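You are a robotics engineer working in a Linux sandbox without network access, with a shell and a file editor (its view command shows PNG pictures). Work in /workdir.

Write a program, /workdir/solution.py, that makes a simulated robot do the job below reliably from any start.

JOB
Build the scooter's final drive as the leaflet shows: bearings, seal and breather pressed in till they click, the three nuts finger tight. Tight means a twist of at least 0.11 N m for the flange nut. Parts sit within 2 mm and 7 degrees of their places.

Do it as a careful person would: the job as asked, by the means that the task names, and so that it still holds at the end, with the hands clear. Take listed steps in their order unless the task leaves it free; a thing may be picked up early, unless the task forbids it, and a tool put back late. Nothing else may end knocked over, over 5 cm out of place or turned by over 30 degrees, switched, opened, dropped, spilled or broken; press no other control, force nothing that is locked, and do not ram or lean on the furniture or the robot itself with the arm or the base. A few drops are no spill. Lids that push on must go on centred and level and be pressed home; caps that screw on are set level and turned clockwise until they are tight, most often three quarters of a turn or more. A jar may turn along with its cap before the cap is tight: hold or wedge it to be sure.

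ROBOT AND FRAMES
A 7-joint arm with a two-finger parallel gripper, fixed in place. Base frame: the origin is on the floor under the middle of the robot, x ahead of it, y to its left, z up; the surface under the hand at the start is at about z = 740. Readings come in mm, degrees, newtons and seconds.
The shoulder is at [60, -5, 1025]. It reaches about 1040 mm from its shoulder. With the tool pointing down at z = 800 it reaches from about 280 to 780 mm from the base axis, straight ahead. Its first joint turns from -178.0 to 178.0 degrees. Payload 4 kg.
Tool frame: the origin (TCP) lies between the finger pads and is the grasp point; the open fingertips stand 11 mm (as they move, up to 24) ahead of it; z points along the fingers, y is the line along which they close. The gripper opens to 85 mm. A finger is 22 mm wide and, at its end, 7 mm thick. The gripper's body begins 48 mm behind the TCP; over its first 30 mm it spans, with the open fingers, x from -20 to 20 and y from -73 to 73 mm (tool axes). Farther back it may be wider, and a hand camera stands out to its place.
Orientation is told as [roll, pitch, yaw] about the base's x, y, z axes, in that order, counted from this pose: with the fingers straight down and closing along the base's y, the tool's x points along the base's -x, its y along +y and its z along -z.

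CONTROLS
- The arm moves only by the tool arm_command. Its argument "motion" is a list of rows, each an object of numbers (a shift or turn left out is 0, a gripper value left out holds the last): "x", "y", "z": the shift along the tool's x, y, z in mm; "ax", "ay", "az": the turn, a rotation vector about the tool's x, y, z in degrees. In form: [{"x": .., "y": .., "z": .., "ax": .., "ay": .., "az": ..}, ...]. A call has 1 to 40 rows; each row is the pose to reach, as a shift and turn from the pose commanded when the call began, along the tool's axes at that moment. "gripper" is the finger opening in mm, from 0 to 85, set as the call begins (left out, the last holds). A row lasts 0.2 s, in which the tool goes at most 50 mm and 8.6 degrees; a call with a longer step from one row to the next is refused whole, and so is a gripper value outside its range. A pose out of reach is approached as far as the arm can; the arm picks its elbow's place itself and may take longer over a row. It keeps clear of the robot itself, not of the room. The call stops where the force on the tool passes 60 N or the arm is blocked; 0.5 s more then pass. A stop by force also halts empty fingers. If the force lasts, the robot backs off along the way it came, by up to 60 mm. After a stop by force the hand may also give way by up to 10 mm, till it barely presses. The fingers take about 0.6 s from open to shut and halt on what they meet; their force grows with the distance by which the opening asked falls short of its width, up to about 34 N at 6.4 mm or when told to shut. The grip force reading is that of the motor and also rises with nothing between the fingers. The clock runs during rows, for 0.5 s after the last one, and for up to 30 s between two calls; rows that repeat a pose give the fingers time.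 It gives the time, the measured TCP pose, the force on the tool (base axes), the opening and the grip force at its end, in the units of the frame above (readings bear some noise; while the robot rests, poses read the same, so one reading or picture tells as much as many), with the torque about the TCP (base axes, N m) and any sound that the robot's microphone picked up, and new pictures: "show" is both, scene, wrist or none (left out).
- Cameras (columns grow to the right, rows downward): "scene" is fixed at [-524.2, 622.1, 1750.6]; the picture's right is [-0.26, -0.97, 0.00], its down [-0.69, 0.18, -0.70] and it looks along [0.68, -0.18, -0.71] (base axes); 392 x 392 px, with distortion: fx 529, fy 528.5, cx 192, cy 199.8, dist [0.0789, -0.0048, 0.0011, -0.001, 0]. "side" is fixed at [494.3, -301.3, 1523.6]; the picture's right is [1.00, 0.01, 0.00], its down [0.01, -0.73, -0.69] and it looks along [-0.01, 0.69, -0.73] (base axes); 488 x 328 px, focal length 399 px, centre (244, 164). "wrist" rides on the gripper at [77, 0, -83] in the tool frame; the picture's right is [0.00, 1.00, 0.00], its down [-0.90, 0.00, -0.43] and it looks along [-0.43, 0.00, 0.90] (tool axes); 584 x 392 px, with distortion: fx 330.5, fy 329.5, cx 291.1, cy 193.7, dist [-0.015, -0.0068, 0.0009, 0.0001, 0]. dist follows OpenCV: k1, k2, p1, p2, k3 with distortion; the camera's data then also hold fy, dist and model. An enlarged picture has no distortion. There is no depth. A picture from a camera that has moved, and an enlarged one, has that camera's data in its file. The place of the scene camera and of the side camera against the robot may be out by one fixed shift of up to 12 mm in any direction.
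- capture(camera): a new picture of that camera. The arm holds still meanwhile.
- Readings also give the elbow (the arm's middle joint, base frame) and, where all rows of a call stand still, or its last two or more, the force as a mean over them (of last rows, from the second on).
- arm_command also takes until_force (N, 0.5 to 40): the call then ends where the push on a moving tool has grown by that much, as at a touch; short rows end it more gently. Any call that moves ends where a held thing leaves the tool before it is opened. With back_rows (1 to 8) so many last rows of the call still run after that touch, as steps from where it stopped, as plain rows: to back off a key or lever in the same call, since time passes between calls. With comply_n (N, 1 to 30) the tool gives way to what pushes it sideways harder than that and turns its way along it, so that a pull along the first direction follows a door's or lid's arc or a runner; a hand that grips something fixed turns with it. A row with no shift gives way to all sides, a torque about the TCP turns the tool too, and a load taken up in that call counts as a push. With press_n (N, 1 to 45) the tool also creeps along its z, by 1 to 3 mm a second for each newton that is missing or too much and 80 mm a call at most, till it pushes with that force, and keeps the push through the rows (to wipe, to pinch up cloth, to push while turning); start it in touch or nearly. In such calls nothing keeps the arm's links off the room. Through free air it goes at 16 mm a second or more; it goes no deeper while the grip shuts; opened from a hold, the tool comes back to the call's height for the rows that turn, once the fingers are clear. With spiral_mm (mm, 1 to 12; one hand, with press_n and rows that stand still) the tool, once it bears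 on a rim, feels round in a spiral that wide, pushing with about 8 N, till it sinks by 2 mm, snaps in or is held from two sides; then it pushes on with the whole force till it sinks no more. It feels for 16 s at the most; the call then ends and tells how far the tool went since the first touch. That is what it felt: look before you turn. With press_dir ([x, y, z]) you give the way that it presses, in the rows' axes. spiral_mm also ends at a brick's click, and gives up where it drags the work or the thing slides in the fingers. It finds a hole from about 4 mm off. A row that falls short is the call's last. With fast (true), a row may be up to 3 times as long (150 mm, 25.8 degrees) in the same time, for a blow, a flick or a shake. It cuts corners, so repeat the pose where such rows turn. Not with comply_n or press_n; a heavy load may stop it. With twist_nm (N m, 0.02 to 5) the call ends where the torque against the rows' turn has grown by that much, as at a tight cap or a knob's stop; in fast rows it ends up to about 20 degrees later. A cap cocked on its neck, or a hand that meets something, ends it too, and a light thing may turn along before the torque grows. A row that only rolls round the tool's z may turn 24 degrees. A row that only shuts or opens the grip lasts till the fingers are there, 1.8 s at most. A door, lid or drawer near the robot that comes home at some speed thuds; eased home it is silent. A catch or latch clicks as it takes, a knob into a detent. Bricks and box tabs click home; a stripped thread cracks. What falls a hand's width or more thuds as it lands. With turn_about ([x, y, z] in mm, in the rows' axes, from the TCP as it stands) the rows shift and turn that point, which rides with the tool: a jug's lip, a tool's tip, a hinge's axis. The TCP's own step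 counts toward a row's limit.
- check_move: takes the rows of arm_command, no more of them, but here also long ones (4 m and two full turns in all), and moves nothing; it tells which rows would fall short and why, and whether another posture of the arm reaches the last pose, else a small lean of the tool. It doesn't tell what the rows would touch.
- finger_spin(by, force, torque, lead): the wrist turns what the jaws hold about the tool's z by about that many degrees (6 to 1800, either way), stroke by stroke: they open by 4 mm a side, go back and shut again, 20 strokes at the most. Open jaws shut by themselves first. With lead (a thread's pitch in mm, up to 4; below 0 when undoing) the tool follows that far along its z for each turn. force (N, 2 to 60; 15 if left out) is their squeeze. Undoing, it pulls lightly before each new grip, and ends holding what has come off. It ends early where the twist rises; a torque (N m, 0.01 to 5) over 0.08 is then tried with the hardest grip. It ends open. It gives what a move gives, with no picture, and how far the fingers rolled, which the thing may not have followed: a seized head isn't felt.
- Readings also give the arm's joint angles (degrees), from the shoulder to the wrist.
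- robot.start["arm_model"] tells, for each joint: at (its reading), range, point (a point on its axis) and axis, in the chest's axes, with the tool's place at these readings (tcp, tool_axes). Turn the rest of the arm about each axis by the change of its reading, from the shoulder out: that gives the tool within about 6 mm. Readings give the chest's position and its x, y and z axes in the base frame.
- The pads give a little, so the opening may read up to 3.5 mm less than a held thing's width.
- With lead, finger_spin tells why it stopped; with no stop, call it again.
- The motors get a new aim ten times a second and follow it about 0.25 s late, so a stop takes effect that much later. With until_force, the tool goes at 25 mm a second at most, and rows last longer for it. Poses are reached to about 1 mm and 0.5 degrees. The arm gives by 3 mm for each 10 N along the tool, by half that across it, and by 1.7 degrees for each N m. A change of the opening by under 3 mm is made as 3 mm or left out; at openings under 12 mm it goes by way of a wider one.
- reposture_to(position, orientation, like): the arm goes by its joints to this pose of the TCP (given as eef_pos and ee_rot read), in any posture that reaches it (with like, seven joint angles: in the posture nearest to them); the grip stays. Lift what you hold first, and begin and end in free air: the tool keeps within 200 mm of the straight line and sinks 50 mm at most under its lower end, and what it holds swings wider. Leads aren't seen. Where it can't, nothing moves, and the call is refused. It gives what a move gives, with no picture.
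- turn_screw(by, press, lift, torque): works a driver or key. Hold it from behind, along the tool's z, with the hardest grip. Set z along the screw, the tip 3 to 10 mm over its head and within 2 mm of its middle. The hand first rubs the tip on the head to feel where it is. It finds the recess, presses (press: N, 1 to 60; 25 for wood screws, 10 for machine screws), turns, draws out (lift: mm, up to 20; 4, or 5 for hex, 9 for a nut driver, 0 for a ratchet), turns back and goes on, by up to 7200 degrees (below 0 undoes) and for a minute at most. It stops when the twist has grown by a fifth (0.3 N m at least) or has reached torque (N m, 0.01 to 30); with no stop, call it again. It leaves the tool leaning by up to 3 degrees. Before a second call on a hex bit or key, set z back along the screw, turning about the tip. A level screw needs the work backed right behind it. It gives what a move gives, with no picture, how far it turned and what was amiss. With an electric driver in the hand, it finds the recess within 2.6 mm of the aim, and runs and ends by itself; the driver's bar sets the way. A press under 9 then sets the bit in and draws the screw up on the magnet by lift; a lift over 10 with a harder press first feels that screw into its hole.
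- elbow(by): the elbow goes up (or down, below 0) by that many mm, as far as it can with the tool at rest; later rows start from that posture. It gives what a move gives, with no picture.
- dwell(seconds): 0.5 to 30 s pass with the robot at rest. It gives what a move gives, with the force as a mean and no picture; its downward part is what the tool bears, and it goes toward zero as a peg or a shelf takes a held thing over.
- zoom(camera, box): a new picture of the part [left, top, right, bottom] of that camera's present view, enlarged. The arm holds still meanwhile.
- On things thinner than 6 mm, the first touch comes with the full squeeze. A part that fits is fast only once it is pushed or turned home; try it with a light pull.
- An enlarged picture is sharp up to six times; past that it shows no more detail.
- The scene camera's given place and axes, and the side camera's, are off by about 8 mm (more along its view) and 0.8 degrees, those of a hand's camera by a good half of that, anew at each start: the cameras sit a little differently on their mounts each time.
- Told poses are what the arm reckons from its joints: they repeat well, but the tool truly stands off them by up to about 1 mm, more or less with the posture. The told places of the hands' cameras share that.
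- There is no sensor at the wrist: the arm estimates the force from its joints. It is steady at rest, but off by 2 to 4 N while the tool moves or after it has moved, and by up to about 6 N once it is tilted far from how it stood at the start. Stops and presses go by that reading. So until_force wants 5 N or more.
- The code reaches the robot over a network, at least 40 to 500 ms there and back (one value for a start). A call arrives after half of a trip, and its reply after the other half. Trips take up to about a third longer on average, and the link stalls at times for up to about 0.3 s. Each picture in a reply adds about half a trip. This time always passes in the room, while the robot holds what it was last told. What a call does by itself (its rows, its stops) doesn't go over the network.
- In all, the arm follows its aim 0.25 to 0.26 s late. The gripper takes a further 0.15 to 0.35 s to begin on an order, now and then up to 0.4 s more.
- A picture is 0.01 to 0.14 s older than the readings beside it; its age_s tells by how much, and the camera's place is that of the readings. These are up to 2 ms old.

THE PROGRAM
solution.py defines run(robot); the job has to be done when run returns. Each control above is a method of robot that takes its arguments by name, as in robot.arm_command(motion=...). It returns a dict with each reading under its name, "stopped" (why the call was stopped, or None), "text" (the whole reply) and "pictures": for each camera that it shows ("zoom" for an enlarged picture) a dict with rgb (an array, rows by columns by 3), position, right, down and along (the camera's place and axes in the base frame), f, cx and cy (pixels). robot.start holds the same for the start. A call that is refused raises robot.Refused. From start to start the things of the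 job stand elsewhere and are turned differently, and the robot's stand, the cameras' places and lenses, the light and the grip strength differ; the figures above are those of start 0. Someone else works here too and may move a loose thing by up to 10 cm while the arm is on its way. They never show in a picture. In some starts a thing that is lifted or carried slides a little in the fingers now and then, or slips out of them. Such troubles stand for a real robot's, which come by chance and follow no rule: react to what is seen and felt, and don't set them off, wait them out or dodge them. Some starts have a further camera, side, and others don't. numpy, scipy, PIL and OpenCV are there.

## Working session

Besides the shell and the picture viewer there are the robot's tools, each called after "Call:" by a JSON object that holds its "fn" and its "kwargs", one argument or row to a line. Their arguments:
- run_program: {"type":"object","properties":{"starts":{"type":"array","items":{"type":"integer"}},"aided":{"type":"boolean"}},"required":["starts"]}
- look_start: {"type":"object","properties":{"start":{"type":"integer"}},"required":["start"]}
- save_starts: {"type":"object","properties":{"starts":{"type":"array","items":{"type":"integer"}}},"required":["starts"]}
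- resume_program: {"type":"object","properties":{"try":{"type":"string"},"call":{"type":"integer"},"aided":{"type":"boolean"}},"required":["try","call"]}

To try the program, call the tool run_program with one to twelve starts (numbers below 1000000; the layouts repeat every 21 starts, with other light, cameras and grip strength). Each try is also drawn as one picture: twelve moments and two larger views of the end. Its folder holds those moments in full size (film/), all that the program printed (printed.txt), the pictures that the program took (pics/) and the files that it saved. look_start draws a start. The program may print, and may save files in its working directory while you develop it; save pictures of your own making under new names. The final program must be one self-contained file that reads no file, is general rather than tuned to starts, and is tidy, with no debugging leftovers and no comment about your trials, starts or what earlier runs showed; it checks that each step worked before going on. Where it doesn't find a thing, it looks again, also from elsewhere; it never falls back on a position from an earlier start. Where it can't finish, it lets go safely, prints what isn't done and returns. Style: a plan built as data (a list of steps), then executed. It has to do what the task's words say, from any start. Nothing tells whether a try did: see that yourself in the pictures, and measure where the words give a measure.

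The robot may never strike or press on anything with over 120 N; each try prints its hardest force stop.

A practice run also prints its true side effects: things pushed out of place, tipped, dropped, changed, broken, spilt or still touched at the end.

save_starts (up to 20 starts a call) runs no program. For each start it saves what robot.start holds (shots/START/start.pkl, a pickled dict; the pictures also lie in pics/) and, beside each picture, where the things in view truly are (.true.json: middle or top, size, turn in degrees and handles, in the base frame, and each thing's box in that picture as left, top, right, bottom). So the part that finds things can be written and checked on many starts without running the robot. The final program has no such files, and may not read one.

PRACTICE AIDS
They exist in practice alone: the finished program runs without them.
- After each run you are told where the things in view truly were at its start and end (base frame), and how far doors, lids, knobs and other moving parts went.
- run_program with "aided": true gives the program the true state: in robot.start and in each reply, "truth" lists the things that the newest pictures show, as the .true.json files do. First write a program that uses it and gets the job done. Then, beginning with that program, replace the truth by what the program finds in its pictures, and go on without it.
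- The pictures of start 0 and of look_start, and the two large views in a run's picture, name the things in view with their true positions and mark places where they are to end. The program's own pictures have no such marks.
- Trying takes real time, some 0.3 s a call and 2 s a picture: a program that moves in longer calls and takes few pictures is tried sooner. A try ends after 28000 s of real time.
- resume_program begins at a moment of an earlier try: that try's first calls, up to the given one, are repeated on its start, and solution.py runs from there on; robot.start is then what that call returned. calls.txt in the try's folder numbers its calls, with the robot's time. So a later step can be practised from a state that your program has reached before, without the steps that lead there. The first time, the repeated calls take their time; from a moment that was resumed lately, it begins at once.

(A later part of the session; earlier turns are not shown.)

```bash
cd /workdir; sed -n 1,430p dev/vision.py
```

```text
import itertools
from contextlib import suppress
from dataclasses import dataclass

import cv2
import numpy as np
from numpy.linalg import inv, norm
from scipy.ndimage import gaussian_filter
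from scipy.optimize import minimize
from scipy.spatial.transform import Rotation

# ---------------------------------------------------------------- poses (4 x 4, mm, degrees)

UP = np.array([0.0, 0.0, 1.0])
FINGERS_DOWN = np.diag([-1.0, 1.0, -1.0, 1.0])


def pose_of(position=(0, 0, 0), yaw=0.0, pitch=0.0, roll=0.0):
    pose = np.eye(4)
    pose[:3, :3] = Rotation.from_euler("xyz", [roll, pitch, yaw], degrees=True).as_matrix()
    pose[:3, 3] = position
    return pose


def hand_pose(position, yaw, pitch=0.0, roll=0.0):
    return pose_of(position, yaw, pitch, roll) @ FINGERS_DOWN


def hand_angles(pose):
    """Yaw, pitch and roll of the hand."""
    return Rotation.from_matrix((pose @ FINGERS_DOWN)[:3, :3]).as_euler("xyz", degrees=True)[::-1]


def apply(pose, points):
    return np.asarray(points, float) @ pose[:3, :3].T + pose[:3, 3]


def shifted(pose, shift):
    return pose_of(shift) @ pose


def nudged(pose, step):
    """The pose shifted by step[:3] and turned about its own origin by step[3:], in outer axes."""
    out = shifted(pose, step[:3])
    out[:3, :3] = Rotation.from_rotvec(step[3:], degrees=True).as_matrix() @ pose[:3, :3]
    return out


def halfway(first, second):
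    turn = Rotation.from_matrix(second[:3, :3] @ first[:3, :3].T).as_rotvec(degrees=True)
    return nudged(first, np.append(second[:3, 3] - first[:3, 3], turn) / 2)


def yaw_of(pose):
    return np.degrees(np.arctan2(pose[1, 0], pose[0, 0]))


def tilt_of(pose):
    return np.degrees(np.arccos(np.clip(pose[2, 2], -1, 1)))


def wrap(angle, period=360.0):
    return (angle + period / 2) % period - period / 2


def heading(angle):
    angle = np.radians(angle)
    return np.stack([np.cos(angle), np.sin(angle), 0 * angle], -1)


def unit(vectors):
    return vectors / np.maximum(norm(vectors, axis=-1, keepdims=True), 1e-9)


# ---------------------------------------------------------------- what the parts look like
# An edge is a row (point, tangent); a solid is an upright tube (x, y, inner r, outer r, foot, top).

def loop(corners, z, spacing=2.0):
    """Edge points along a closed polygon at height z."""
    corners = np.asarray(corners, float)[:, :2]
    sides = np.roll(corners, -1, 0) - corners
    ends = np.cumsum(norm(sides, axis=1))
    count = max(20, int(ends[-1] / spacing))
    way = (np.arange(count) + 0.5) * ends[-1] / count
    side = np.searchsorted(ends, way)
    along = unit(sides[side])
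    points = corners[side] + sides[side] - along * (ends[side] - way)[:, None]
    return np.column_stack([points, np.full(count, z), along, np.zeros(count)])


def ring(radius, z, centre=(0, 0)):
    return loop(radius * heading(np.arange(0, 360, 2.0))[:, :2] + centre, z)


def teeth(count, z):
    """The outline of a module 2 gear with a tooth on its x axis."""
    flank = [(-2.5, 1.9), (-1.0, 1.72), (0.0, 1.42), (1.0, 1.0), (2.0, 0.45)]
    if count < 20:
        flank = [(-2.5, 1.3), (-1.0, 1.5), (0.0, 1.42), (1.0, 1.05), (2.0, 0.4)]
    profile = [(r, -w) for r, w in flank] + flank[::-1]
    return loop([(count + r) * heading(360 * k / count + np.degrees(w / (count + r)))
                 for k in range(count) for r, w in profile], z, 1.3)


SHAFT_X = {"input": -42.0, "counter": -2.0, "output": 42.0}
STUDS = [(-74.0, 0.0), (64.0, 41.0), (64.0, -41.0)]
DOWEL_HOLES = [(-24.0, 37.0), (10.0, -43.0)]
NIPPLE = (-36.0, 0.0)
LOBES = np.array([(-42.0, 28.0), (-2.0, 40.5), (42.0, 44.0)])
NORMALS = heading(np.arange(0, 360, 2.0))[:, :2]
SUPPORT = NORMALS[:, :1] * LOBES[:, 0] + LOBES[:, 1]


def housing(inset, z, spacing=2.5):
    """The outline shared by case, gasket and cover, drawn in by inset."""
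    lobe = LOBES[SUPPORT.argmax(1)]
    return loop(NORMALS * (lobe[:, 1:] - inset) + lobe[:, :1] * (1, 0), z, spacing)


def depth_in_housing(edges):
    return (SUPPORT.max(1) - edges[:, :2] @ NORMALS.T).min(1)


def flange(z, insets, stud_lug, dowel_lug):
    """Housing outlines with the five lugs on them."""
    lugs = [(c, stud_lug) for c in STUDS] + [(c, dowel_lug) for c in DOWEL_HOLES]
    band = np.vstack([housing(inset, z) for inset in insets])
    free = np.all([norm(band[:, :2] - c, axis=1) > r for c, r in lugs], 0)
    bows = np.vstack([ring(r, z, c) for c, r in lugs])
    return np.vstack([band[free], bows[depth_in_housing(bows) < insets[0]]])


def tubes(*sections, at=((0, 0),)):
    return [(*centre, *section) for centre in at for section in sections]


def within(points, solids):
    """Which points are inside one of the solids."""
    off, z = norm(points[:, None, :2] - solids[:, :2], axis=2), points[:, 2:]
    return ((off >= solids[:, 2]) & (off < solids[:, 3]) & (z > solids[:, 4]) & (z < solids[:, 5])).any(1)


def blocked(points, eye, solids):
    """Which points are hidden from the eye by upright solids."""
    if not len(solids) or not len(points):
        return np.zeros(len(points), bool)
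    sight = unit(eye - points)
    sight[:, 2] = np.copysign(np.maximum(abs(sight[:, 2]), 0.01), sight[:, 2])
    ways = (np.array([solids[:, 4].min(), solids[:, 5].max()]) - points[:, 2:]) / sight[:, 2:]
    swept = np.vstack([points[:, :2], points[:, :2] + sight[:, :2] * np.maximum(ways.max(1), 0)[:, None]])
    solids = solids[((solids[:, :2] + solids[:, 3:4] > swept.min(0))
                     & (solids[:, :2] - solids[:, 3:4] < swept.max(0))).all(1)]
    foot, top = ((solids[:, level] - points[:, 2:]) / sight[:, 2:] for level in (4, 5))
    enter, leave = np.maximum(np.minimum(foot, top), 0.55), np.maximum(foot, top)
    start, slope = points[:, None, :2] - solids[:, :2], sight[:, None, :2]
    nearest = -(start * slope).sum(2) / np.maximum((slope * slope).sum(2), 1e-9)
    first, last, least = (norm(start + slope * way[..., None], axis=2)
                          for way in (enter, leave, np.clip(nearest, enter, leave)))
    return ((leave > enter) & (least < solids[:, 3] - 0.05)
            & (np.maximum(first, last) > solids[:, 2] + 0.05)).any(1)


class Shape:
    """Sharp edges, solids, smooth barrels (solids seen by their outline) and a patch of colour.

    period is the turn after which the shape looks the same again, 0 for a round one."""

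    def __init__(self, edges, solids, colour, patch, barrels=(), period=0.0, usual=0.9):
        self.edges = np.vstack(edges)
        self.barrels = np.array(barrels, float).reshape(-1, 6)
        self.solids = np.vstack([np.array(solids, float).reshape(-1, 6), self.barrels])
        self.colour, self.patch, self.period, self.usual = colour, patch[:, :3], period, usual
        self.height = self.solids[:, 5].max()
        self.radius = (norm(self.solids[:, :2], axis=1) + self.solids[:, 3]).max()
        skin = np.vstack([self.edges[:, :3]] + [
            radius * heading(np.arange(0, 360, min(90, 170 / radius))) + (x, y, z)
            for x, y, _, radius, foot, top in self.solids for z in np.arange(top, foot, -10)])
        self.skin = skin[np.unique(np.round(skin / 3), axis=0, return_index=True)[1]]

    def solids_at(self, pose):
        out = self.solids.copy()
        middle = apply(pose, np.column_stack([out[:, :2], out[:, 4:].mean(1)]))
        out[:, 4:] += (middle[:, 2] - out[:, 4:].mean(1))[:, None]
        out[:, :2] = middle[:, :2]
        return out

    def outline(self, pose, eye):
        """Points and tangents of the edges that face the eye."""
        eye = apply(inv(pose), eye)
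        edges = [self.edges]
        for x, y, _, radius, foot, top in self.barrels:
            sight = eye[:2] - (x, y)
            if norm(sight) > 2.5 * radius:
                z = np.arange(foot + 1, top - 0.5, 2.0)
                for sign in (1, -1):
                    angle = np.degrees(np.arctan2(sight[1], sight[0])
                                       + sign * np.arccos(radius / norm(sight)))
                    points = radius * heading(angle) + (x, y, 0) + np.outer(z, UP)
                    edges.append(np.hstack([points, np.tile(UP, (len(z), 1))]))
        edges = np.vstack(edges)
        edges = edges[~blocked(edges[:, :3], eye, self.solids)]
        return apply(pose, edges[:, :3]), edges[:, 3:] @ pose[:3, :3].T


def gear(count, hub, colour):
    return Shape([teeth(count, 10), ring(count - 6.15, 10), ring(11.4, hub - 0.3), ring(8.65, hub),
                  ring(7.65, hub - 1)],
                 tubes((count - 6.15, count - 2.5, 0, 10), (count - 2.5, count + 2, 0, 0.1),
                       (7.65, count - 2.5, 0, 7), (7.65, 11.4, 0, hub - 1)),
                 colour, ring(count - 4.3, 10), period=360 / count, usual=0.75)


def lugs(stud, dowel):
    return tubes(stud, at=STUDS) + tubes(dowel, at=DOWEL_HOLES)


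def slab(inset, foot, top):
    return [(x, 0, 0, np.interp(x, *LOBES.T) - inset, foot, top) for x in np.linspace(-42, 42, 9)]


def leaflet():
    """An A3 board that leans back along x from its foot."""
    slant = pose_of((0, 0, 5), pitch=-60)
    border = loop([(0, -210), (0, 210), (297, 210), (297, -210)], 0, 6)
    border = np.hstack([apply(slant, border[:, :3]), border[:, 3:] @ slant[:3, :3].T])
    shape = Shape([border], tubes((0, 1, 0, 1), at=[(0, 210)]), "steel", border, period=360)
    shape.skin = apply(slant, np.stack(np.meshgrid(range(0, 300, 8), range(-210, 211, 10), 0), -1).reshape(-1, 3))
    return shape


SEATS = [(x, 0.0) for x in SHAFT_X.values()]
SHAPES = {
    "leaflet": leaflet(),
    "case": Shape(
        [flange(28, (0, 6), 10, 8.5), loop([(-100, -65), (100, -65), (100, 65), (-100, 65)], 11.2, 6)]
        + [ring(r, 23.1, c) for c in SEATS for r in (17.65, 19.9)]
        + [ring(4.25, 28, c) for c in DOWEL_HOLES] + [ring(3, 86, c) for c in STUDS],
        tubes((0, 3, 11, 28), at=housing(3, 0, 5)[:, :2]) + tubes((17.65, 19.9, 11, 23.1), at=SEATS)
        + lugs((0, 10, 11, 28), (4.25, 8.5, 11, 28)) + slab(0, 11, 16),
        "steel", housing(3, 28), barrels=tubes((0, 4, 28, 85), at=STUDS), period=360),
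    "bearing": Shape(
        [ring(17.45, 10.1), ring(17.45, 1.2), ring(14.6, 10.8), ring(10.3, 10.8), ring(7.7, 10.4)],
        tubes((7.7, 17.45, 0, 10.1), (8.5, 16.5, 0, 11)), "warm", ring(12.5, 10.6)),
    "countershaft": Shape(
        [teeth(12, 24.5), ring(5.35, 50.5), ring(7.35, 48.5)],
        tubes((0, 7.35, 0, 12), (0, 10, 12, 24.5), (0, 5.35, 48.5, 50.5)), "dark", ring(3, 50.5),
        barrels=tubes((0, 7.35, 24.5, 48.5)), period=30, usual=0.55),
    "output shaft": Shape(
        [ring(9.5, 13), ring(5.35, 80.5), ring(7.35, 78.5), ring(7.35, 13)],
        tubes((0, 7.35, 0, 10.5), (0, 9.5, 10.5, 13), (0, 5.35, 78.5, 80.5)), "steel", ring(3, 80.5),
        barrels=tubes((0, 7.35, 13, 78.5)), usual=0.75),
    "input shaft": Shape(
        [teeth(12, 35), ring(5.35, 50), ring(7.35, 48)],
        tubes((0, 7.35, 0, 10), (0, 9.25, 10, 22), (0, 10, 22, 35), (0, 5.35, 48, 50)),
        "warm", ring(3, 50), barrels=tubes((0, 7.35, 35, 48)), period=30, usual=0.65),
    "large gear": gear(32, 20, "dark"),
    "small gear": gear(28, 16, "steel"),
    "collar": Shape(
        [ring(10.95, 8.5), ring(10.95, 0.5), ring(8.32, 9), ring(7.7, 8.2), ring(7.7, 0.8)],
        tubes((7.7, 10.95, 0, 8.2), (8.32, 10.5, 0, 9)), "warm", ring(9.7, 9)),
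    "washer": Shape(
        [ring(13.9, 1.8), ring(7.7, 2)], tubes((7.7, 13.9, 0, 2)), "steel", ring(11, 2)),
    "dowel": Shape(
        [ring(2.8, 22), ring(4, 20.7), ring(4, 1.2)], tubes((0, 2.8, 0, 22)), "steel", ring(1.3, 22),
        barrels=tubes((0, 4, 1, 20.7)), usual=0.75),
    "gasket": Shape(
        [flange(1.5, (0, 6), 10, 8.5)] + [ring(4.8, 1.5, c) for c in STUDS + DOWEL_HOLES],
        tubes((0, 3, 0, 1.5), at=housing(3, 0, 5)[:, :2]) + lugs((4.8, 10, 0, 1.5), (4.8, 8.5, 0, 1.5)),
        "green", housing(3, 1.5), period=360),
    "cover": Shape(
        [flange(42.5, (2,), 9.5, 0), ring(9.5, 60), ring(11, 58.5), ring(17.8, 45.6, SEATS[2]),
         ring(15.05, 45.8, SEATS[2]), ring(7.85, 42.3, SEATS[2]), ring(3.8, 50.3, NIPPLE)]
        + [ring(4.7, 42.5, c) for c in STUDS],
        slab(2, 0, 42.5) + slab(0, 0, 12) + lugs((4.7, 9.5, 0, 42.5), (4.5, 8.5, 0, 12))
        + tubes((0, 11, 42.5, 58.5), (0, 9.5, 42.5, 60)) + tubes((0, 3.8, 42.5, 50.3), at=[NIPPLE])
        + tubes((14.3, 17.8, 42.5, 45.6), at=SEATS[2:]),
        "steel", housing(9, 42.5), period=360),
    "nut": Shape(
        [loop(8 * heading(np.arange(0, 360, 60)), 11.9, 1.2), ring(4.4, 12), ring(9, 1.5)],
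        tubes((4.4, 7.2, 0, 12), (4.4, 9, 0, 1.5)), "warm", ring(5.8, 12), period=60),
    "stud": Shape(
        [ring(2.8, 14), ring(4, 12.8)], tubes((0, 2.8, 0, 14)), "steel", ring(1.3, 14),
        barrels=tubes((0, 4, 0, 12.8))),
    "seal": Shape(
        [ring(14, 7.2), ring(13.9, 0.5), ring(8.7, 8), ring(7.6, 6.9), ring(7.6, 1)],
        tubes((7.6, 14, 0, 6.9), (8.7, 13.5, 0, 8)), "black", ring(11.2, 8)),
    "breather": Shape(
        [ring(5.5, 15), ring(7.5, 13), ring(7.5, 0.3)], tubes((0, 5.5, 0, 15)), "red", ring(3, 15),
        barrels=tubes((0, 7.5, 0, 13))),
}


class Lathed(Shape):
    """A round part as it shows from any side: rings (radius, z) on a stack of tubes.

    It is sought as its rough self; each variant is a turn that the rough search can't tell."""

    def __init__(self, rings, *sections, two_faced=False, usual=0.9):
        height = sum(sections[0][2:]) if two_faced else max(z for _, z in rings)
        edges = [ring(*each) for each in rings] + [ring(radius, height - z) for radius, z in rings if two_faced]
        super().__init__(edges, [], None, edges[0], barrels=tubes(*sections), usual=usual)
        self.two_faced, self.middle, self.size = two_faced, height / 2 * UP, max(self.radius, height / 2)
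        grid = np.stack(np.meshgrid(*[np.linspace(-self.size, self.size, 25)] * 3), -1).reshape(-1, 3) + self.middle
        self.body = grid[within(grid, self.solids)]
        self.body = self.body[::len(self.body) // 1000 + 1]
        self.tipping_angle = np.degrees(np.arctan2(sections[0][1], self.body[:, 2].mean()))
        self.rough, self.variants, self.steepest = self, [np.eye(4)], 90 if two_faced else 180
        if self.size > 3 * sections[0][1]:
            self.variants = [pose_of(self.middle, 0, flip + pitch, roll) @ pose_of(-self.middle)
                             for flip in (0, 180) for pitch in (0, -7, 7) for roll in (0, -7, 7)]


class Toothed(Lathed):
    """A gear from any side. It is sought as a disc, then tried either way up and at several turns."""

    def __init__(self, count, hub):
        super().__init__([(count - 6.15, 10), (11.4, hub - 0.3), (8.65, hub), (7.9, 0)],
                         (count - 6.15, count + 1.5, 0, 10), (7.9, count - 6.15, 0, 7), (7.9, 11.4, 7, hub - 0.3),
                         usual=0.6)
        self.edges = np.vstack([self.edges, teeth(count, 0), teeth(count, 10)])
        self.rough = Lathed([(count, 0), (7.9, 0)], (7.9, count, 0, 10), two_faced=True)
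        self.variants = [pose_of(5 * UP, 360 / count * turn / 5, pitch) @ pose_of(-5 * UP)
                         for pitch in (0, 180) for turn in range(5)]


class Plate(Shape):
    """The cover or the gasket as it may lean after a fall."""

    def __init__(self, upright, steepest):
        super().__init__([upright.edges, flange(0, (0,), 10, 8.5)], upright.solids, None, upright.patch,
                         period=360, usual=0.7)
        self.two_faced, self.middle, self.size = False, self.height / 2 * UP, self.radius
        grid = np.stack(np.meshgrid(range(-90, 91, 2), range(-60, 61, 2), np.arange(1, self.height, 10)), -1)
        self.body = grid.reshape(-1, 3)[within(grid.reshape(-1, 3), self.solids)]
        self.body = self.body[::len(self.body) // 1000 + 1]
        self.tipping_angle = self.steepest = steepest
        self.rough, self.variants = self, [np.eye(4)]


TUMBLED = {
    "cover": Plate(SHAPES["cover"], 72),
    "gasket": Plate(SHAPES["gasket"], 54),
    "bearing": Lathed([(17.45, 0.6), (14.6, 0.3), (10.3, 0.3), (7.7, 0.6)], (7.7, 17.45, 0.6, 10.4), two_faced=True),
    "seal": Lathed([(14, 0.5), (7.9, 0.5)], (7.9, 14, 0.5, 7.5), two_faced=True),
    "collar": Lathed([(10.95, 0.4), (7.9, 0.4)], (7.9, 10.95, 0.4, 8.6), two_faced=True),
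    "washer": Lathed([(13.9, 0), (7.7, 0)], (7.7, 13.9, 0, 2), two_faced=True),
    "dowel": Lathed([(2.8, 0), (4, 1.2)], (0, 4, 1.2, 20.8), two_faced=True),
    "large gear": Toothed(32, 20),
    "small gear": Toothed(28, 16),
    "countershaft": Lathed([(5.35, 0), (7.35, 2), (7.35, 48.5), (5.35, 50.5)],
                           (0, 7.35, 2, 12), (0, 13.7, 12, 24.5), (0, 7.35, 24.5, 48.5), usual=0.7),
    "output shaft": Lathed([(5.35, 0), (7.35, 2), (9.5, 10.5), (9.5, 13), (7.35, 78.5), (5.35, 80.5)],
                           (0, 7.35, 2, 10.5), (0, 9.5, 10.5, 13), (0, 7.35, 13, 78.5), usual=0.8),
    "input shaft": Lathed([(5.35, 0), (7.35, 2), (9.25, 10), (7.35, 48), (5.35, 50)],
                          (0, 7.35, 2, 10), (0, 9.25, 10, 22), (0, 13.7, 22, 35), (0, 7.35, 35, 48), usual=0.7),
    "nut": Lathed([(9, 0), (9, 1.5), (7.5, 12), (4.4, 12), (4.4, 0)], (4.4, 9, 0, 1.5), (4.4, 7.5, 1.5, 12)),
    "breather": Lathed([(7.5, 0), (4, 0), (7.5, 13), (5.5, 15)], (0, 7.5, 0, 13)),
}

# ---------------------------------------------------------------- the hand and its camera

MOUNT = np.array([[0, -0.9026, -0.4305, 77], [1, 0, 0, 0], [0, -0.4305, 0.9026, -84], [0, 0, 0, 1]])


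def tip_reach(opening):
    """How far the fingertips stand ahead of the TCP."""
    return float(np.interp(opening, [0, 20, 30, 40, 60, 85], [24, 24, 23.6, 22.6, 18.6, 11]))


def finger_boxes(opening):
    """Boxes round the pad, its backing and the links of the finger on the tool's +y side."""
    inner, tip = opening / 2, tip_reach(opening)
    return np.array([[(-11, inner, tip - 38), (11, inner + 7.5, tip)],
                     [(-11, inner + 7, tip - 45), (11, inner + 15, tip - 8)],
                     [(-19, inner + 6, -48), (19, min(inner + 40, 73), tip - 38)]], float)


def edge_field(image, blur):
    """Doubled-angle edge direction at each pixel; its length goes to 1 on a clear edge."""
    smooth = cv2.GaussianBlur(image, (0, 0), blur)
    gx, gy = (cv2.Sobel(smooth, -1, *order, scale=0.125) for order in ((1, 0), (0, 1)))
    xx, yy, xy = (gx * gx).sum(2), (gy * gy).sum(2), (gx * gy).sum(2)
    floor = max(4 * float(np.median(xx + yy)), (2.5 / blur) ** 2)
    return np.dstack([xx - yy, 2 * xy]) / (xx + yy + floor)[..., None]


def doubled(tangents):
    """What edge_field reads on an edge with these image tangents."""
    x, y = unit(tangents).T
    return np.stack([y * y - x * x, -2 * x * y], 1)


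def sample(image, pixels):
    pixels = np.asarray(pixels, np.float32)
    return cv2.remap(image, pixels[..., 0], pixels[..., 1], cv2.INTER_LINEAR)


def tinted(samples, colour):
    """Which of the RGB samples are of that colour."""
    hue, saturation, value = cv2.cvtColor(np.float32(samples).reshape(1, -1, 3), cv2.COLOR_RGB2HSV)[0].T
    hue = wrap(hue)
    return {"warm": (saturation > 0.22) & (hue > 12) & (hue < 65),
            "red": (saturation > 0.35) & (hue > -25) & (hue < 14),
            "green": (saturation > 0.18) & (hue > 80) & (hue < 170),
            "steel": (saturation < 0.25) & (value > 90),
            "blue": (saturation > 0.3) & (hue < -120) & (hue > -165),
            "dark": (saturation < 0.3) & (value < 215),
            "black": (saturation < 0.3) & (value < 150)}[colour]


def colour_cells(colours):
    """Indices into a table of colours that is fine in tint and coarse in brightness."""
    red, green, blue = np.moveaxis(np.log(colours + 12), -1, 0)
    return tuple(np.clip(axis, 0, 47).astype(int)
                 for axis in (20 * (red - green) + 16, 20 * (blue - green) + 30, 3.5 * green))


def likeness_table(own, views):
    """For each colour, from 0 to 1, how much more common it is among a part's own than in the pictures."""
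    shares = []
    for colours in (own[~tinted(own, "blue")], np.vstack([view.smooth.reshape(-1, 3)[::7] for view in views])):
        counts = np.zeros((48, 48, 48), np.float32)
        np.add.at(counts, colour_cells(colours), 1 / len(colours))
        shares.append(gaussian_filter(counts, 0.8))
    return shares[0] / (shares[0] + 2 * shares[1] + 1e-5)


class View:
    """An undistorted picture of the hand camera, with the poses at which it was taken."""
```

```bash
cd /workdir; sed -n 430,835p dev/vision.py
```

```text
    def __init__(self, picture, opening, correction):
        axes = np.column_stack([picture[key] for key in ("right", "down", "along")])
        self.told = pose_of(picture["position"])
        self.told[:3, :3] = Rotation.from_matrix(axes).as_matrix()
        self.hand = self.told @ inv(MOUNT)
        self.camera = self.told @ correction
        self.focal, self.centre = picture["f"], np.array([picture["cx"], picture["cy"]])
        self.image = np.asarray(picture["rgb"], np.float32)
        self.smooth = cv2.GaussianBlur(self.image, (0, 0), 0.9)
        self.fingers = [box * (1, side, 1) for box in finger_boxes(opening) for side in (1, -1)]
        self.solids = np.zeros((0, 6))
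        self.explained = np.zeros(self.image.shape[:2], np.uint8)
        self.likeness, self.fields = None, {}

    @property
    def eye(self):
        return self.camera[:3, 3]

    def project(self, points):
        local = (points - self.eye) @ self.camera[:3, :3]
        return local[..., :2] / np.maximum(local[..., 2:], 1) * self.focal + self.centre

    def scale(self, point):
        """Pixels per mm at a point."""
        return self.focal / max((point - self.eye) @ self.camera[:3, 2], 1)

    def field(self, blur):
        blur = max(0.8, round(blur * 2) / 2)
        if blur not in self.fields:
            self.fields[blur] = edge_field(self.image, blur)
        return self.fields[blur]

    def shows(self, points):
        """Which points are in the picture, and behind neither the fingers nor the known solids."""
        pixels = self.project(points)
        clear = ((pixels > 3) & (pixels < np.array(self.image.shape[1::-1]) - 4)).all(1)
        to_hand = inv(self.hand)
        local = apply(to_hand, points)
        sight = apply(to_hand, self.eye) - local + 1e-9
        for box in self.fingers:
            crossings = (box[:, None] - local) / sight
            enter, leave = crossings.min(0).max(1), crossings.max(0).min(1)
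            clear &= (enter > leave) | (leave < 0)
        clear[clear] = self.explained[tuple(np.int32(pixels[clear] + 0.5).T[::-1])] == 0
        return clear & ~blocked(points, self.eye, self.solids)

    def attune(self, table, parts):
        """Prepare a search: rate the colours, and leave out what the known parts hide or account for."""
        self.likeness = table[colour_cells(self.smooth)]
        self.solids = np.vstack([part.solids for part in parts])
        for part, (points, tangents) in [(part, self.outline(part.shape, part.pose)) for part in parts]:
            strokes = np.int32(self.project(points[:, None] + tangents[:, None] * [[-1.3], [1.3]]) + 0.5)
            cv2.polylines(self.explained, list(strokes), False, 1, max(2, round(1.8 * self.scale(part.point))))

    def read(self, layer, points):
        """What a layer of the picture holds at those of the points that show."""
        return sample(layer, self.project(points)[None])[0][self.shows(points)]

    def ground(self, z, pitch):
        """Corner and size, in cells of that pitch, of the patch of a level plane that is in view."""
        corners = np.array([(0, 0), (0, 1), (1, 0), (1, 1)]) * self.image.shape[1::-1]
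        rays = np.column_stack([(corners - self.centre) / self.focal, np.ones(4)]) @ self.camera[:3, :3].T
        spots = self.eye[:2] + np.clip(rays[:, :2] / -rays[:, 2:] * (self.eye[2] - z), -330, 330)
        return spots.min(0), tuple(int(n) for n in np.ptp(spots, axis=0) / pitch + 1)

    def plan(self, z, origin, size, pitch):
        """The two channels of the edge field as seen from straight above the plane at height z."""
        lens = np.array([[self.focal, 0, self.centre[0]], [0, self.focal, self.centre[1]], [0, 0, 1]])
        cells = np.column_stack([pitch * np.eye(3)[:, :2], np.array([*origin, z]) - self.eye])
        free = np.full(self.image.shape[:2], 255, np.uint8)
        for box in self.fingers:
            corners = np.stack(np.meshgrid(*box.T), -1).reshape(-1, 3)
            cv2.fillConvexPoly(free, cv2.convexHull(self.project(apply(self.hand, corners)).astype(np.int32)), 0)
        blur = 0.35 * pitch * self.focal / (self.eye[2] - z)
        image, free = (cv2.warpPerspective(layer, lens @ self.camera[:3, :3].T @ cells, size,
                                           flags=cv2.INTER_LINEAR | cv2.WARP_INVERSE_MAP)
                       for layer in (cv2.GaussianBlur(self.image, (0, 0), blur), free))
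        return cv2.split(edge_field(image, 0.7) * (cv2.erode(free, np.ones((5, 5))) > 250)[..., None])

    def has_colour(self, shape, pose):
        """Whether the shape's patch shows in its colour."""
        patch = apply(pose, shape.patch)
        around = apply(pose, ring(shape.radius + 6, 0)[:, :3])
        seen = [points[self.shows(points)] for points in (patch, around)]
        if min(map(len, seen)) < 4:
            return False
        inside, outside = (np.median(sample(self.smooth, self.project(points)[None])[0], 0) for points in seen)
        return tinted(inside, shape.colour)[0] and (shape.colour != "steel" or inside[0] > 1.1 * outside[0])

    def share(self, shape, pose):
        """How much of the shape's outline is in view."""
        return self.shows(shape.outline(pose, self.eye)[0]).mean()

    def outline(self, shape, pose):
        points, tangents = shape.outline(pose, self.eye)
        shown = self.shows(points)
        return points[shown], tangents[shown]

    def match(self, shape, pose, shifts=np.zeros((1, 3)), blur=0.3, most=1000):
        """How well the shape's edges lie on the picture's, from 0 to 1, for each shift of it."""
        points, tangents = self.outline(shape, pose)
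        if len(points) < 12:
            return np.zeros(len(shifts))
        every = len(points) // most + 1
        points, tangents = points[::every], tangents[::every]
        wanted = doubled(self.project(points + 0.1 * tangents) - self.project(points))
        field = self.field(blur * self.scale(pose[:3, 3]))
        return (sample(field, self.project(points + shifts[:, None])) * wanted).sum(2).mean(1)

    def edge_gaps(self, shape, pose, reach):
        """Outline points, their normals across the line of sight, and the way to the nearest edge."""
        points, tangents = self.outline(shape, pose)
        if len(points) < 12:
            return np.zeros((0, 3)), np.zeros((0, 3)), np.zeros(0)
        normals = unit(np.cross(tangents, points - self.eye))
        step = 0.5 / self.scale(points.mean(0))
        reach = max(reach, 4 * step)
        ways = np.arange(-reach - 2 * step, reach + 2.5 * step, step)
        across = points[:, None] + normals[:, None] * ways[:, None]
        profile = sum(sample(self.smooth, self.project(across + tangents[:, None] * step * k))
                      for k in (-2, 0, 2)) / 3
        slope, ways = norm(profile[:, 2:] - profile[:, :-2], axis=2), ways[2:-2]
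        before, here, after = slope[:, :-2], slope[:, 1:-1], slope[:, 2:]
        worth = np.minimum(here, 14) * np.exp(-(ways / reach) ** 2) * (here >= before) * (here > after)
        best = np.arange(len(points)), worth.argmax(1)
        bend = np.minimum(before[best] - 2 * here[best] + after[best], -1e-6)
        gaps = ways[best[1]] + step * 0.5 * (before[best] - after[best]) / bend
        found = worth[best] > 1.5
        return points[found], normals[found], gaps[found]


def scan(view, shape, pose, reach, turn=0.0, axes=np.eye(3)[:2], step=0.5):
    """The best match of the shape within reach (mm, along two axes) and turn (degrees) of a pose."""
    step = max(step, reach / 24)
    ticks = np.arange(-round(reach / step), round(reach / step) + 1) * step
    shifts = np.stack(np.meshgrid(ticks, ticks), -1).reshape(-1, 2) @ axes
    turn, notch = min(turn, shape.period / 2), np.degrees(1.3 * step / shape.radius)
    best = (-1.0, pose)
    for angle in np.linspace(-turn, turn, 2 * int(np.ceil(turn / notch)) + 1):
        turned = pose @ pose_of(yaw=angle)
        scores = view.match(shape, turned, shifts, 0.6 * step, 250)
        if scores.max() > best[0]:
            best = scores.max(), shifted(turned, shifts[scores.argmax()])
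    return best[1]


def best_of(views, shape, poses, blur=0.3):
    return max(poses, key=lambda pose: sum(view.match(shape, pose, blur=blur)[0] for view in views))


def leverage(points, normals, pivot):
    """How far each point goes along its normal for a shift and a turn (degrees) about the pivot."""
    return np.hstack([normals, np.radians(np.cross(points - pivot, normals))])


def robust_step(rows, gaps, reach, drift, spread):
    """The step that closes the gaps, outliers aside, while drift + step stays within spread."""
    hold = (0.6 / np.maximum(spread, 1e-4)) ** 2
    step = np.zeros(len(spread))
    for _ in range(8):
        weights = 1 / (1 + ((gaps - rows @ step) / max(reach / 4, 0.1)) ** 2)
        step = np.linalg.solve(rows.T @ (rows * weights[:, None]) + np.diag(hold),
                               rows.T @ (weights * gaps) - hold * drift)
    return step


def fit(views, shape, pose, spread, axes=np.eye(3), reaches=(1.2, 0.8, 0.5, 0.4)):
    """Draw the shape onto the pictures' edges; spread is how far each of six ways may give."""
    frame, drift = np.kron(np.eye(2), axes), np.zeros(6)
    for reach in reaches:
        points, normals, gaps = (np.concatenate(parts) for parts in
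                                 zip(*(view.edge_gaps(shape, pose, reach) for view in views)))
        step = robust_step(leverage(points, normals, pose[:3, 3]) @ frame, gaps, reach, drift,
                           np.array(spread, float))
        pose, drift = nudged(pose, frame @ step), drift + step
    return pose


def calibrate(views, pose):
    """The camera's true pose on its mount, and the case's pose, from several views of the case."""
    shape, correction, drift = SHAPES["case"], np.eye(4), np.zeros(12)
    spread = np.array([20, 20, 0.5, 0, 0, 10, 5, 5, 5, 1, 1, 1], float)
    seen = []
    for view in views:
        starts = [scan(view, shape, shifted(pose, rise * UP), 18, 2, step=1) for rise in range(-18, 19, 6)]
        seen.append(best_of([view], shape, [fit([view], shape, start, (9, 9, 9, 1, 1, 5), reaches=(3, 2, 1, 0.6))
                                            for start in starts]))
    for reach in (None, None, 0.8, 0.5, 0.4):
        rows, gaps = [], []
        for view, alone in zip(views, seen):
            if reach is None:
                view.camera = view.told
                points, normals, gap = view.edge_gaps(shape, alone, 0.6)
                on_edge = points + normals * gap[:, None]
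                carry = view.told @ correction @ inv(view.told)
                points, normals = apply(pose @ inv(alone), points), normals @ carry[:3, :3].T
                gap = ((apply(carry, on_edge) - points) * normals).sum(1)
            view.camera = view.told @ correction
            if reach is not None:
                points, normals, gap = view.edge_gaps(shape, pose, reach)
            rows.append(np.hstack([leverage(points, normals, pose[:3, 3]),
                                   -leverage(points, normals, view.eye) @ np.kron(np.eye(2), view.told[:3, :3])]))
            gaps.append(gap)
        step = robust_step(np.vstack(rows), np.concatenate(gaps), reach or 6, drift, spread)
        pose, correction, drift = nudged(pose, step[:6]), nudged(correction, step[6:]), drift + step
    for view in views:
        view.camera = view.told @ correction
    return correction, pose


def peaks(view, shape, floor, count, taken=()):
    """The poses, anywhere in the picture but on taken ground, at which the shape's top edges fit best."""
    pitch, least_share = (2.5, 0.2) if shape.radius > 50 else (1.0, 0.1)
    origin, size = view.ground(floor, pitch)
    points, tangents = shape.outline(np.eye(4), 1e5 * UP)
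    levels = np.round(points[:, 2] / 4)
    layers = [levels == level for level in np.unique(levels)
              if (level or shape.height < 3) and (levels == level).mean() > least_share]
    total = np.sum(layers)
    fields = [view.plan(floor + round(points[layer, 2].mean()), origin, size, pitch) for layer in layers]
    half = int(norm(points[np.any(layers, 0), :2], axis=1).max() / pitch) + 2
    turns = int(np.ceil(np.radians(shape.period) * half / 2.5)) or 1
    best, best_yaw = np.zeros(size[::-1], np.float32), np.zeros(size[::-1])
    for yaw in np.arange(turns) * shape.period / turns:
        turn, score = pose_of(yaw=yaw), 0
        for layer, field in zip(layers, fields):
            kernel = np.zeros((2 * half + 1, 2 * half + 1, 2), np.float32)
            columns, rows = np.round(apply(turn, points[layer])[:, :2] / pitch + half).astype(int).T
            np.add.at(kernel, (rows, columns), doubled(apply(turn, tangents[layer])[:, :2]) / total)
            score = score + sum(cv2.filter2D(field[k], -1, kernel[..., k], borderType=cv2.BORDER_CONSTANT)
                                for k in (0, 1))
        best_yaw[score > best] = yaw
        best = np.maximum(best, score)
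    for x, y, _, radius, _, _ in taken:
        cell = (np.array([x, y]) - origin) / pitch
        cv2.circle(best, (int(cell[0]), int(cell[1])), int((radius + 4) / pitch), 0, -1)
    found, top = [], best.max()
    for _ in range(count):
        _, score, _, (column, row) = cv2.minMaxLoc(best)
        if score < max(0.2, 0.5 * top):
            break
        found.append(pose_of((*(origin + pitch * np.array([column, row])), floor), best_yaw[row, column]))
        cv2.circle(best, (column, row), 8, 0, -1)
    return found


def detect(views, shape, floors, count, taken):
    """Up to count poses of the shape, standing on one of the floors, on which the pictures agree."""
    tried, found = [], []
    for view in views:
        hits = [pose for pose in peaks(view, shape, floors[0], 12, taken) if view.has_colour(shape, pose)]
        for pose in hits[:count + 1]:
            if any(norm(pose[:2, 3] - other[:2, 3]) < 6 for other in tried):
                continue
            pose = scan(view, shape, pose, 2 + shape.radius / 12, 4, step=0.7 + shape.radius / 150)
            pose = fit([view], shape, pose, (2, 2, 0, 0, 0, 3), reaches=(1.5, 1))
            witnesses = [other for other in views if other.share(shape, pose) > 0.6]
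            if not witnesses or np.mean([other.has_colour(shape, pose) for other in witnesses]) < 0.5:
                continue
            sight = view.eye - apply(pose, shape.height * UP)
            choices = [fit(witnesses, shape, shifted(pose, sight / sight[2] * (floor - pose[2, 3])),
                           (2, 2, 0, 0, 0, 3), reaches=(1.5, 1)) for floor in floors]
            scores = [np.mean([other.match(shape, choice)[0] for other in witnesses]) for choice in choices]
            found.append((max(scores), choices[int(np.argmax(scores))]))
            if max(scores) > 0.6:
                tried.append(pose)
    kept = []
    for score, pose in sorted(found, key=lambda entry: -entry[0]):
        if score > 0.55 * shape.usual and all(norm(pose[:2, 3] - other[:2, 3]) > 15 for other in kept):
            kept.append(pose)
    return kept[:count]


def attitudes(shape, step=18):
    """Poses about the shape's middle that turn it evenly in all the ways that it may lie."""
    return [pose_of(yaw=yaw, pitch=tilt) @ pose_of(yaw=spin) @ pose_of(-shape.middle)
            for tilt in range(0, shape.steepest + 1, step) for spin in np.arange(0, shape.period or 1, 12)
            for yaw in np.linspace(0, 360, max(1, round(360 / step * np.sin(np.radians(tilt)))), endpoint=False)]


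def balanced(view, points, tangents):
    """What edge_field should read along an outline, weighted so that no one direction outweighs the rest."""
    steps = view.project(points + 0.1 * tangents) - view.project(points)
    wanted, lengths = doubled(steps), norm(steps, axis=1)
    weights = lengths / (np.maximum(wanted @ wanted.T, 0) ** 2 @ lengths + 1e-9)
    return wanted * (weights / max(weights.sum(), 1e-9))[:, None]


def template(view, shape, pose, shrink):
    """Filters that answer to the shape in a shrunk picture: two for its edges, one for its colour."""
    points, tangents = shape.outline(pose, view.eye)
    middle = view.project(apply(pose, shape.middle))
    rim, area = (tuple(np.clip(np.round((view.project(each) - middle) * shrink), -13, 13).astype(int).T[::-1] + 13)
                 for each in (points, apply(pose, shape.body)))
    edges, inside = np.zeros((27, 27, 2), np.float32), np.zeros((27, 27), np.float32)
    np.add.at(edges, rim, balanced(view, points, tangents))
    inside[area] = 1
    around = cv2.dilate(inside, np.ones((5, 5))) - inside
    return *cv2.split(edges), inside / inside.sum() - around / around.sum()


def vote(views, shape, centre, half):
    """Scores and poses of the best coarse matches of the shape, turned any way, in the box centre +- half."""
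    pitch, turns = shape.size / 9, attitudes(shape)
    grid = np.stack(np.meshgrid(*(np.arange(-side, side + pitch, pitch) for side in half * (1, 1, 0.7))), -1)
    places = centre + grid.reshape(-1, grid.shape[2], 3) / (1, 1, 0.7)
    scenes = []
    for view in views:
        shrink = 1 / (pitch * view.scale(centre))
        pixels = view.project(places) * shrink
        corner = pixels.min((0, 1)) - 14
        image, likeness = (cv2.warpAffine(cv2.GaussianBlur(layer, (0, 0), 0.4 / shrink),
                                          np.column_stack([shrink * np.eye(2), -corner]),
                                          tuple(int(side) for side in pixels.max((0, 1)) - corner + 14),
                                          borderMode=cv2.BORDER_REPLICATE) for layer in (view.image, view.likeness))
        layers = *cv2.split(edge_field(image, 0.7)), likeness
        scenes.append((view, shrink, layers, (pixels - corner).astype(np.float32)))
    best, which = np.zeros(places.shape[:2], np.float32), np.zeros(places.shape[:2], int)
    for index, turn in enumerate(turns):
        score = 0
        for view, shrink, layers, pixels in scenes:
            kernels = template(view, shape, shifted(turn, centre), shrink)
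            score += sample(sum(cv2.filter2D(*pair) for pair in zip(layers, [-1] * 3, kernels)), pixels) / len(views)
        which[score > best] = index
        best = np.maximum(best, score)
    best, which, places, found = best.ravel(), which.ravel(), places.reshape(-1, 3), []
    for _ in range(15):
        top = best.argmax()
        found.append((best[top], shifted(turns[which[top]], places[top])))
        best[norm(places - places[top], axis=1) < 0.4 * shape.size] = 0
    return found


def evidence(views, shape, pose):
    """The balanced match in all pictures together; hidden edges count a little against it."""
    score = shown = 0.0
    for view in views:
        points, tangents = shape.outline(pose, view.eye)
        wanted = balanced(view, points, tangents) * view.shows(points)[:, None]
        score += (sample(view.field(0.4 * view.scale(pose[:3, 3])), view.project(points)[None])[0] * wanted).sum()
        shown += norm(wanted, axis=1).sum()
    return score / (0.75 * shown + 0.25 * len(views))


def fill(views, shape, pose):
    """The pose close to a rough one in which the shape is best filled with the part's colour."""
    def emptiness(step):
        body = apply(nudged(pose, step), shape.body)
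        return -sum(sample(view.likeness, view.project(body)[None]).mean() for view in views)

    simplex = np.eye(7, 6) * np.repeat([shape.size / 5, 15], 3)
    options = {"initial_simplex": simplex, "xatol": 0.3, "fatol": 0.01}
    return nudged(pose, minimize(emptiness, simplex[-1], method="Nelder-Mead", options=options).x)


def sharpen(views, shape, pose):
    """The pose close to a rough one in which the shape fits the pictures best."""
    shifts = np.stack(np.meshgrid(*[np.linspace(-0.1, 0.1, 7) * shape.size] * 3), -1).reshape(-1, 3)
    options = []
    for variant in shape.variants:
        scores = sum(view.match(shape, pose @ variant, shifts, shape.size / 40, 200) for view in views)
        options.append((scores.max(), shifted(pose @ variant, shifts[scores.argmax()])))
    options.sort(key=lambda option: -option[0])
    return best_of(views, shape, [fit(views, shape, start, (4, 4, 4, 12, 12, 12), reaches=(2, 1.5, 1, 0.7, 0.5))
                                  for _, start in options[:4]], 0.4)


def is_plausible(views, shape, pose, floor, solids):
    """Whether a part could lie so: over the floor, outside the solids, and where its colour shows."""
    body = apply(pose, shape.body)
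    if within(body[::5], solids).mean() > 0.25 or apply(pose, shape.skin)[:, 2].min() < floor - 0.3 * shape.size:
        return False
    likeness = np.concatenate([view.read(view.likeness, body[::5]) for view in views])
    return len(likeness) > len(body) / 5 and likeness.mean() > 0.35


def boxes_round(point, shape, floor, solids):
    """Centres and half sides of boxes that hold the places near the point where a part can come to rest."""
    for x, y in point[:2] + list(itertools.product((-80, 0, 80), repeat=2)):
        near = norm(solids[:, :2] - (x, y), axis=1) < 60 + solids[:, 3]
        highest = min(solids[near, 5].max(initial=floor), floor + 75) + shape.size
        for z in np.arange(floor + 22, highest + 22, 44):
            yield np.array([x, y, z]), np.array([40, 40, 22])


def find_tumbled(views, shape, boxes, floor, solids):
    """The likeliest poses of a part that lies any way up with its middle in one of the boxes."""
    guesses = [guess for box in boxes for guess in vote(views, shape.rough, *box)]
    poses = [pose for _, pose in sorted(guesses, key=lambda guess: -guess[0])
             if is_plausible(views, shape.rough, pose, floor, solids)]
    poses = [fill(views, shape.rough, pose) for pose in poses[:5]] + poses
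    for count in (24, 6, 4):
        tried, poses = [sharpen(views, shape, pose) for pose in poses[:count]], []
        for pose in sorted(tried, key=lambda pose: -evidence(views, shape, pose)):
            if (all(norm(apply(pose, shape.middle) - apply(other, shape.middle)) > 3 for other in poses)
                    and is_plausible(views, shape, pose, floor, solids)):
                poses.append(pose)
    return poses


def levelled(shape, pose):
    """The same attitude, told with the y axis level and a two-faced part the right way up."""
    x, y, z = pose[:3, 2] * (np.copysign(1, pose[2, 2]) if shape.two_faced else 1)
    angles = np.degrees([np.arctan2(y, x), np.arctan2(np.hypot(x, y), z)])
    return pose_of(apply(pose, shape.middle), *angles) @ pose_of(-shape.middle)
```

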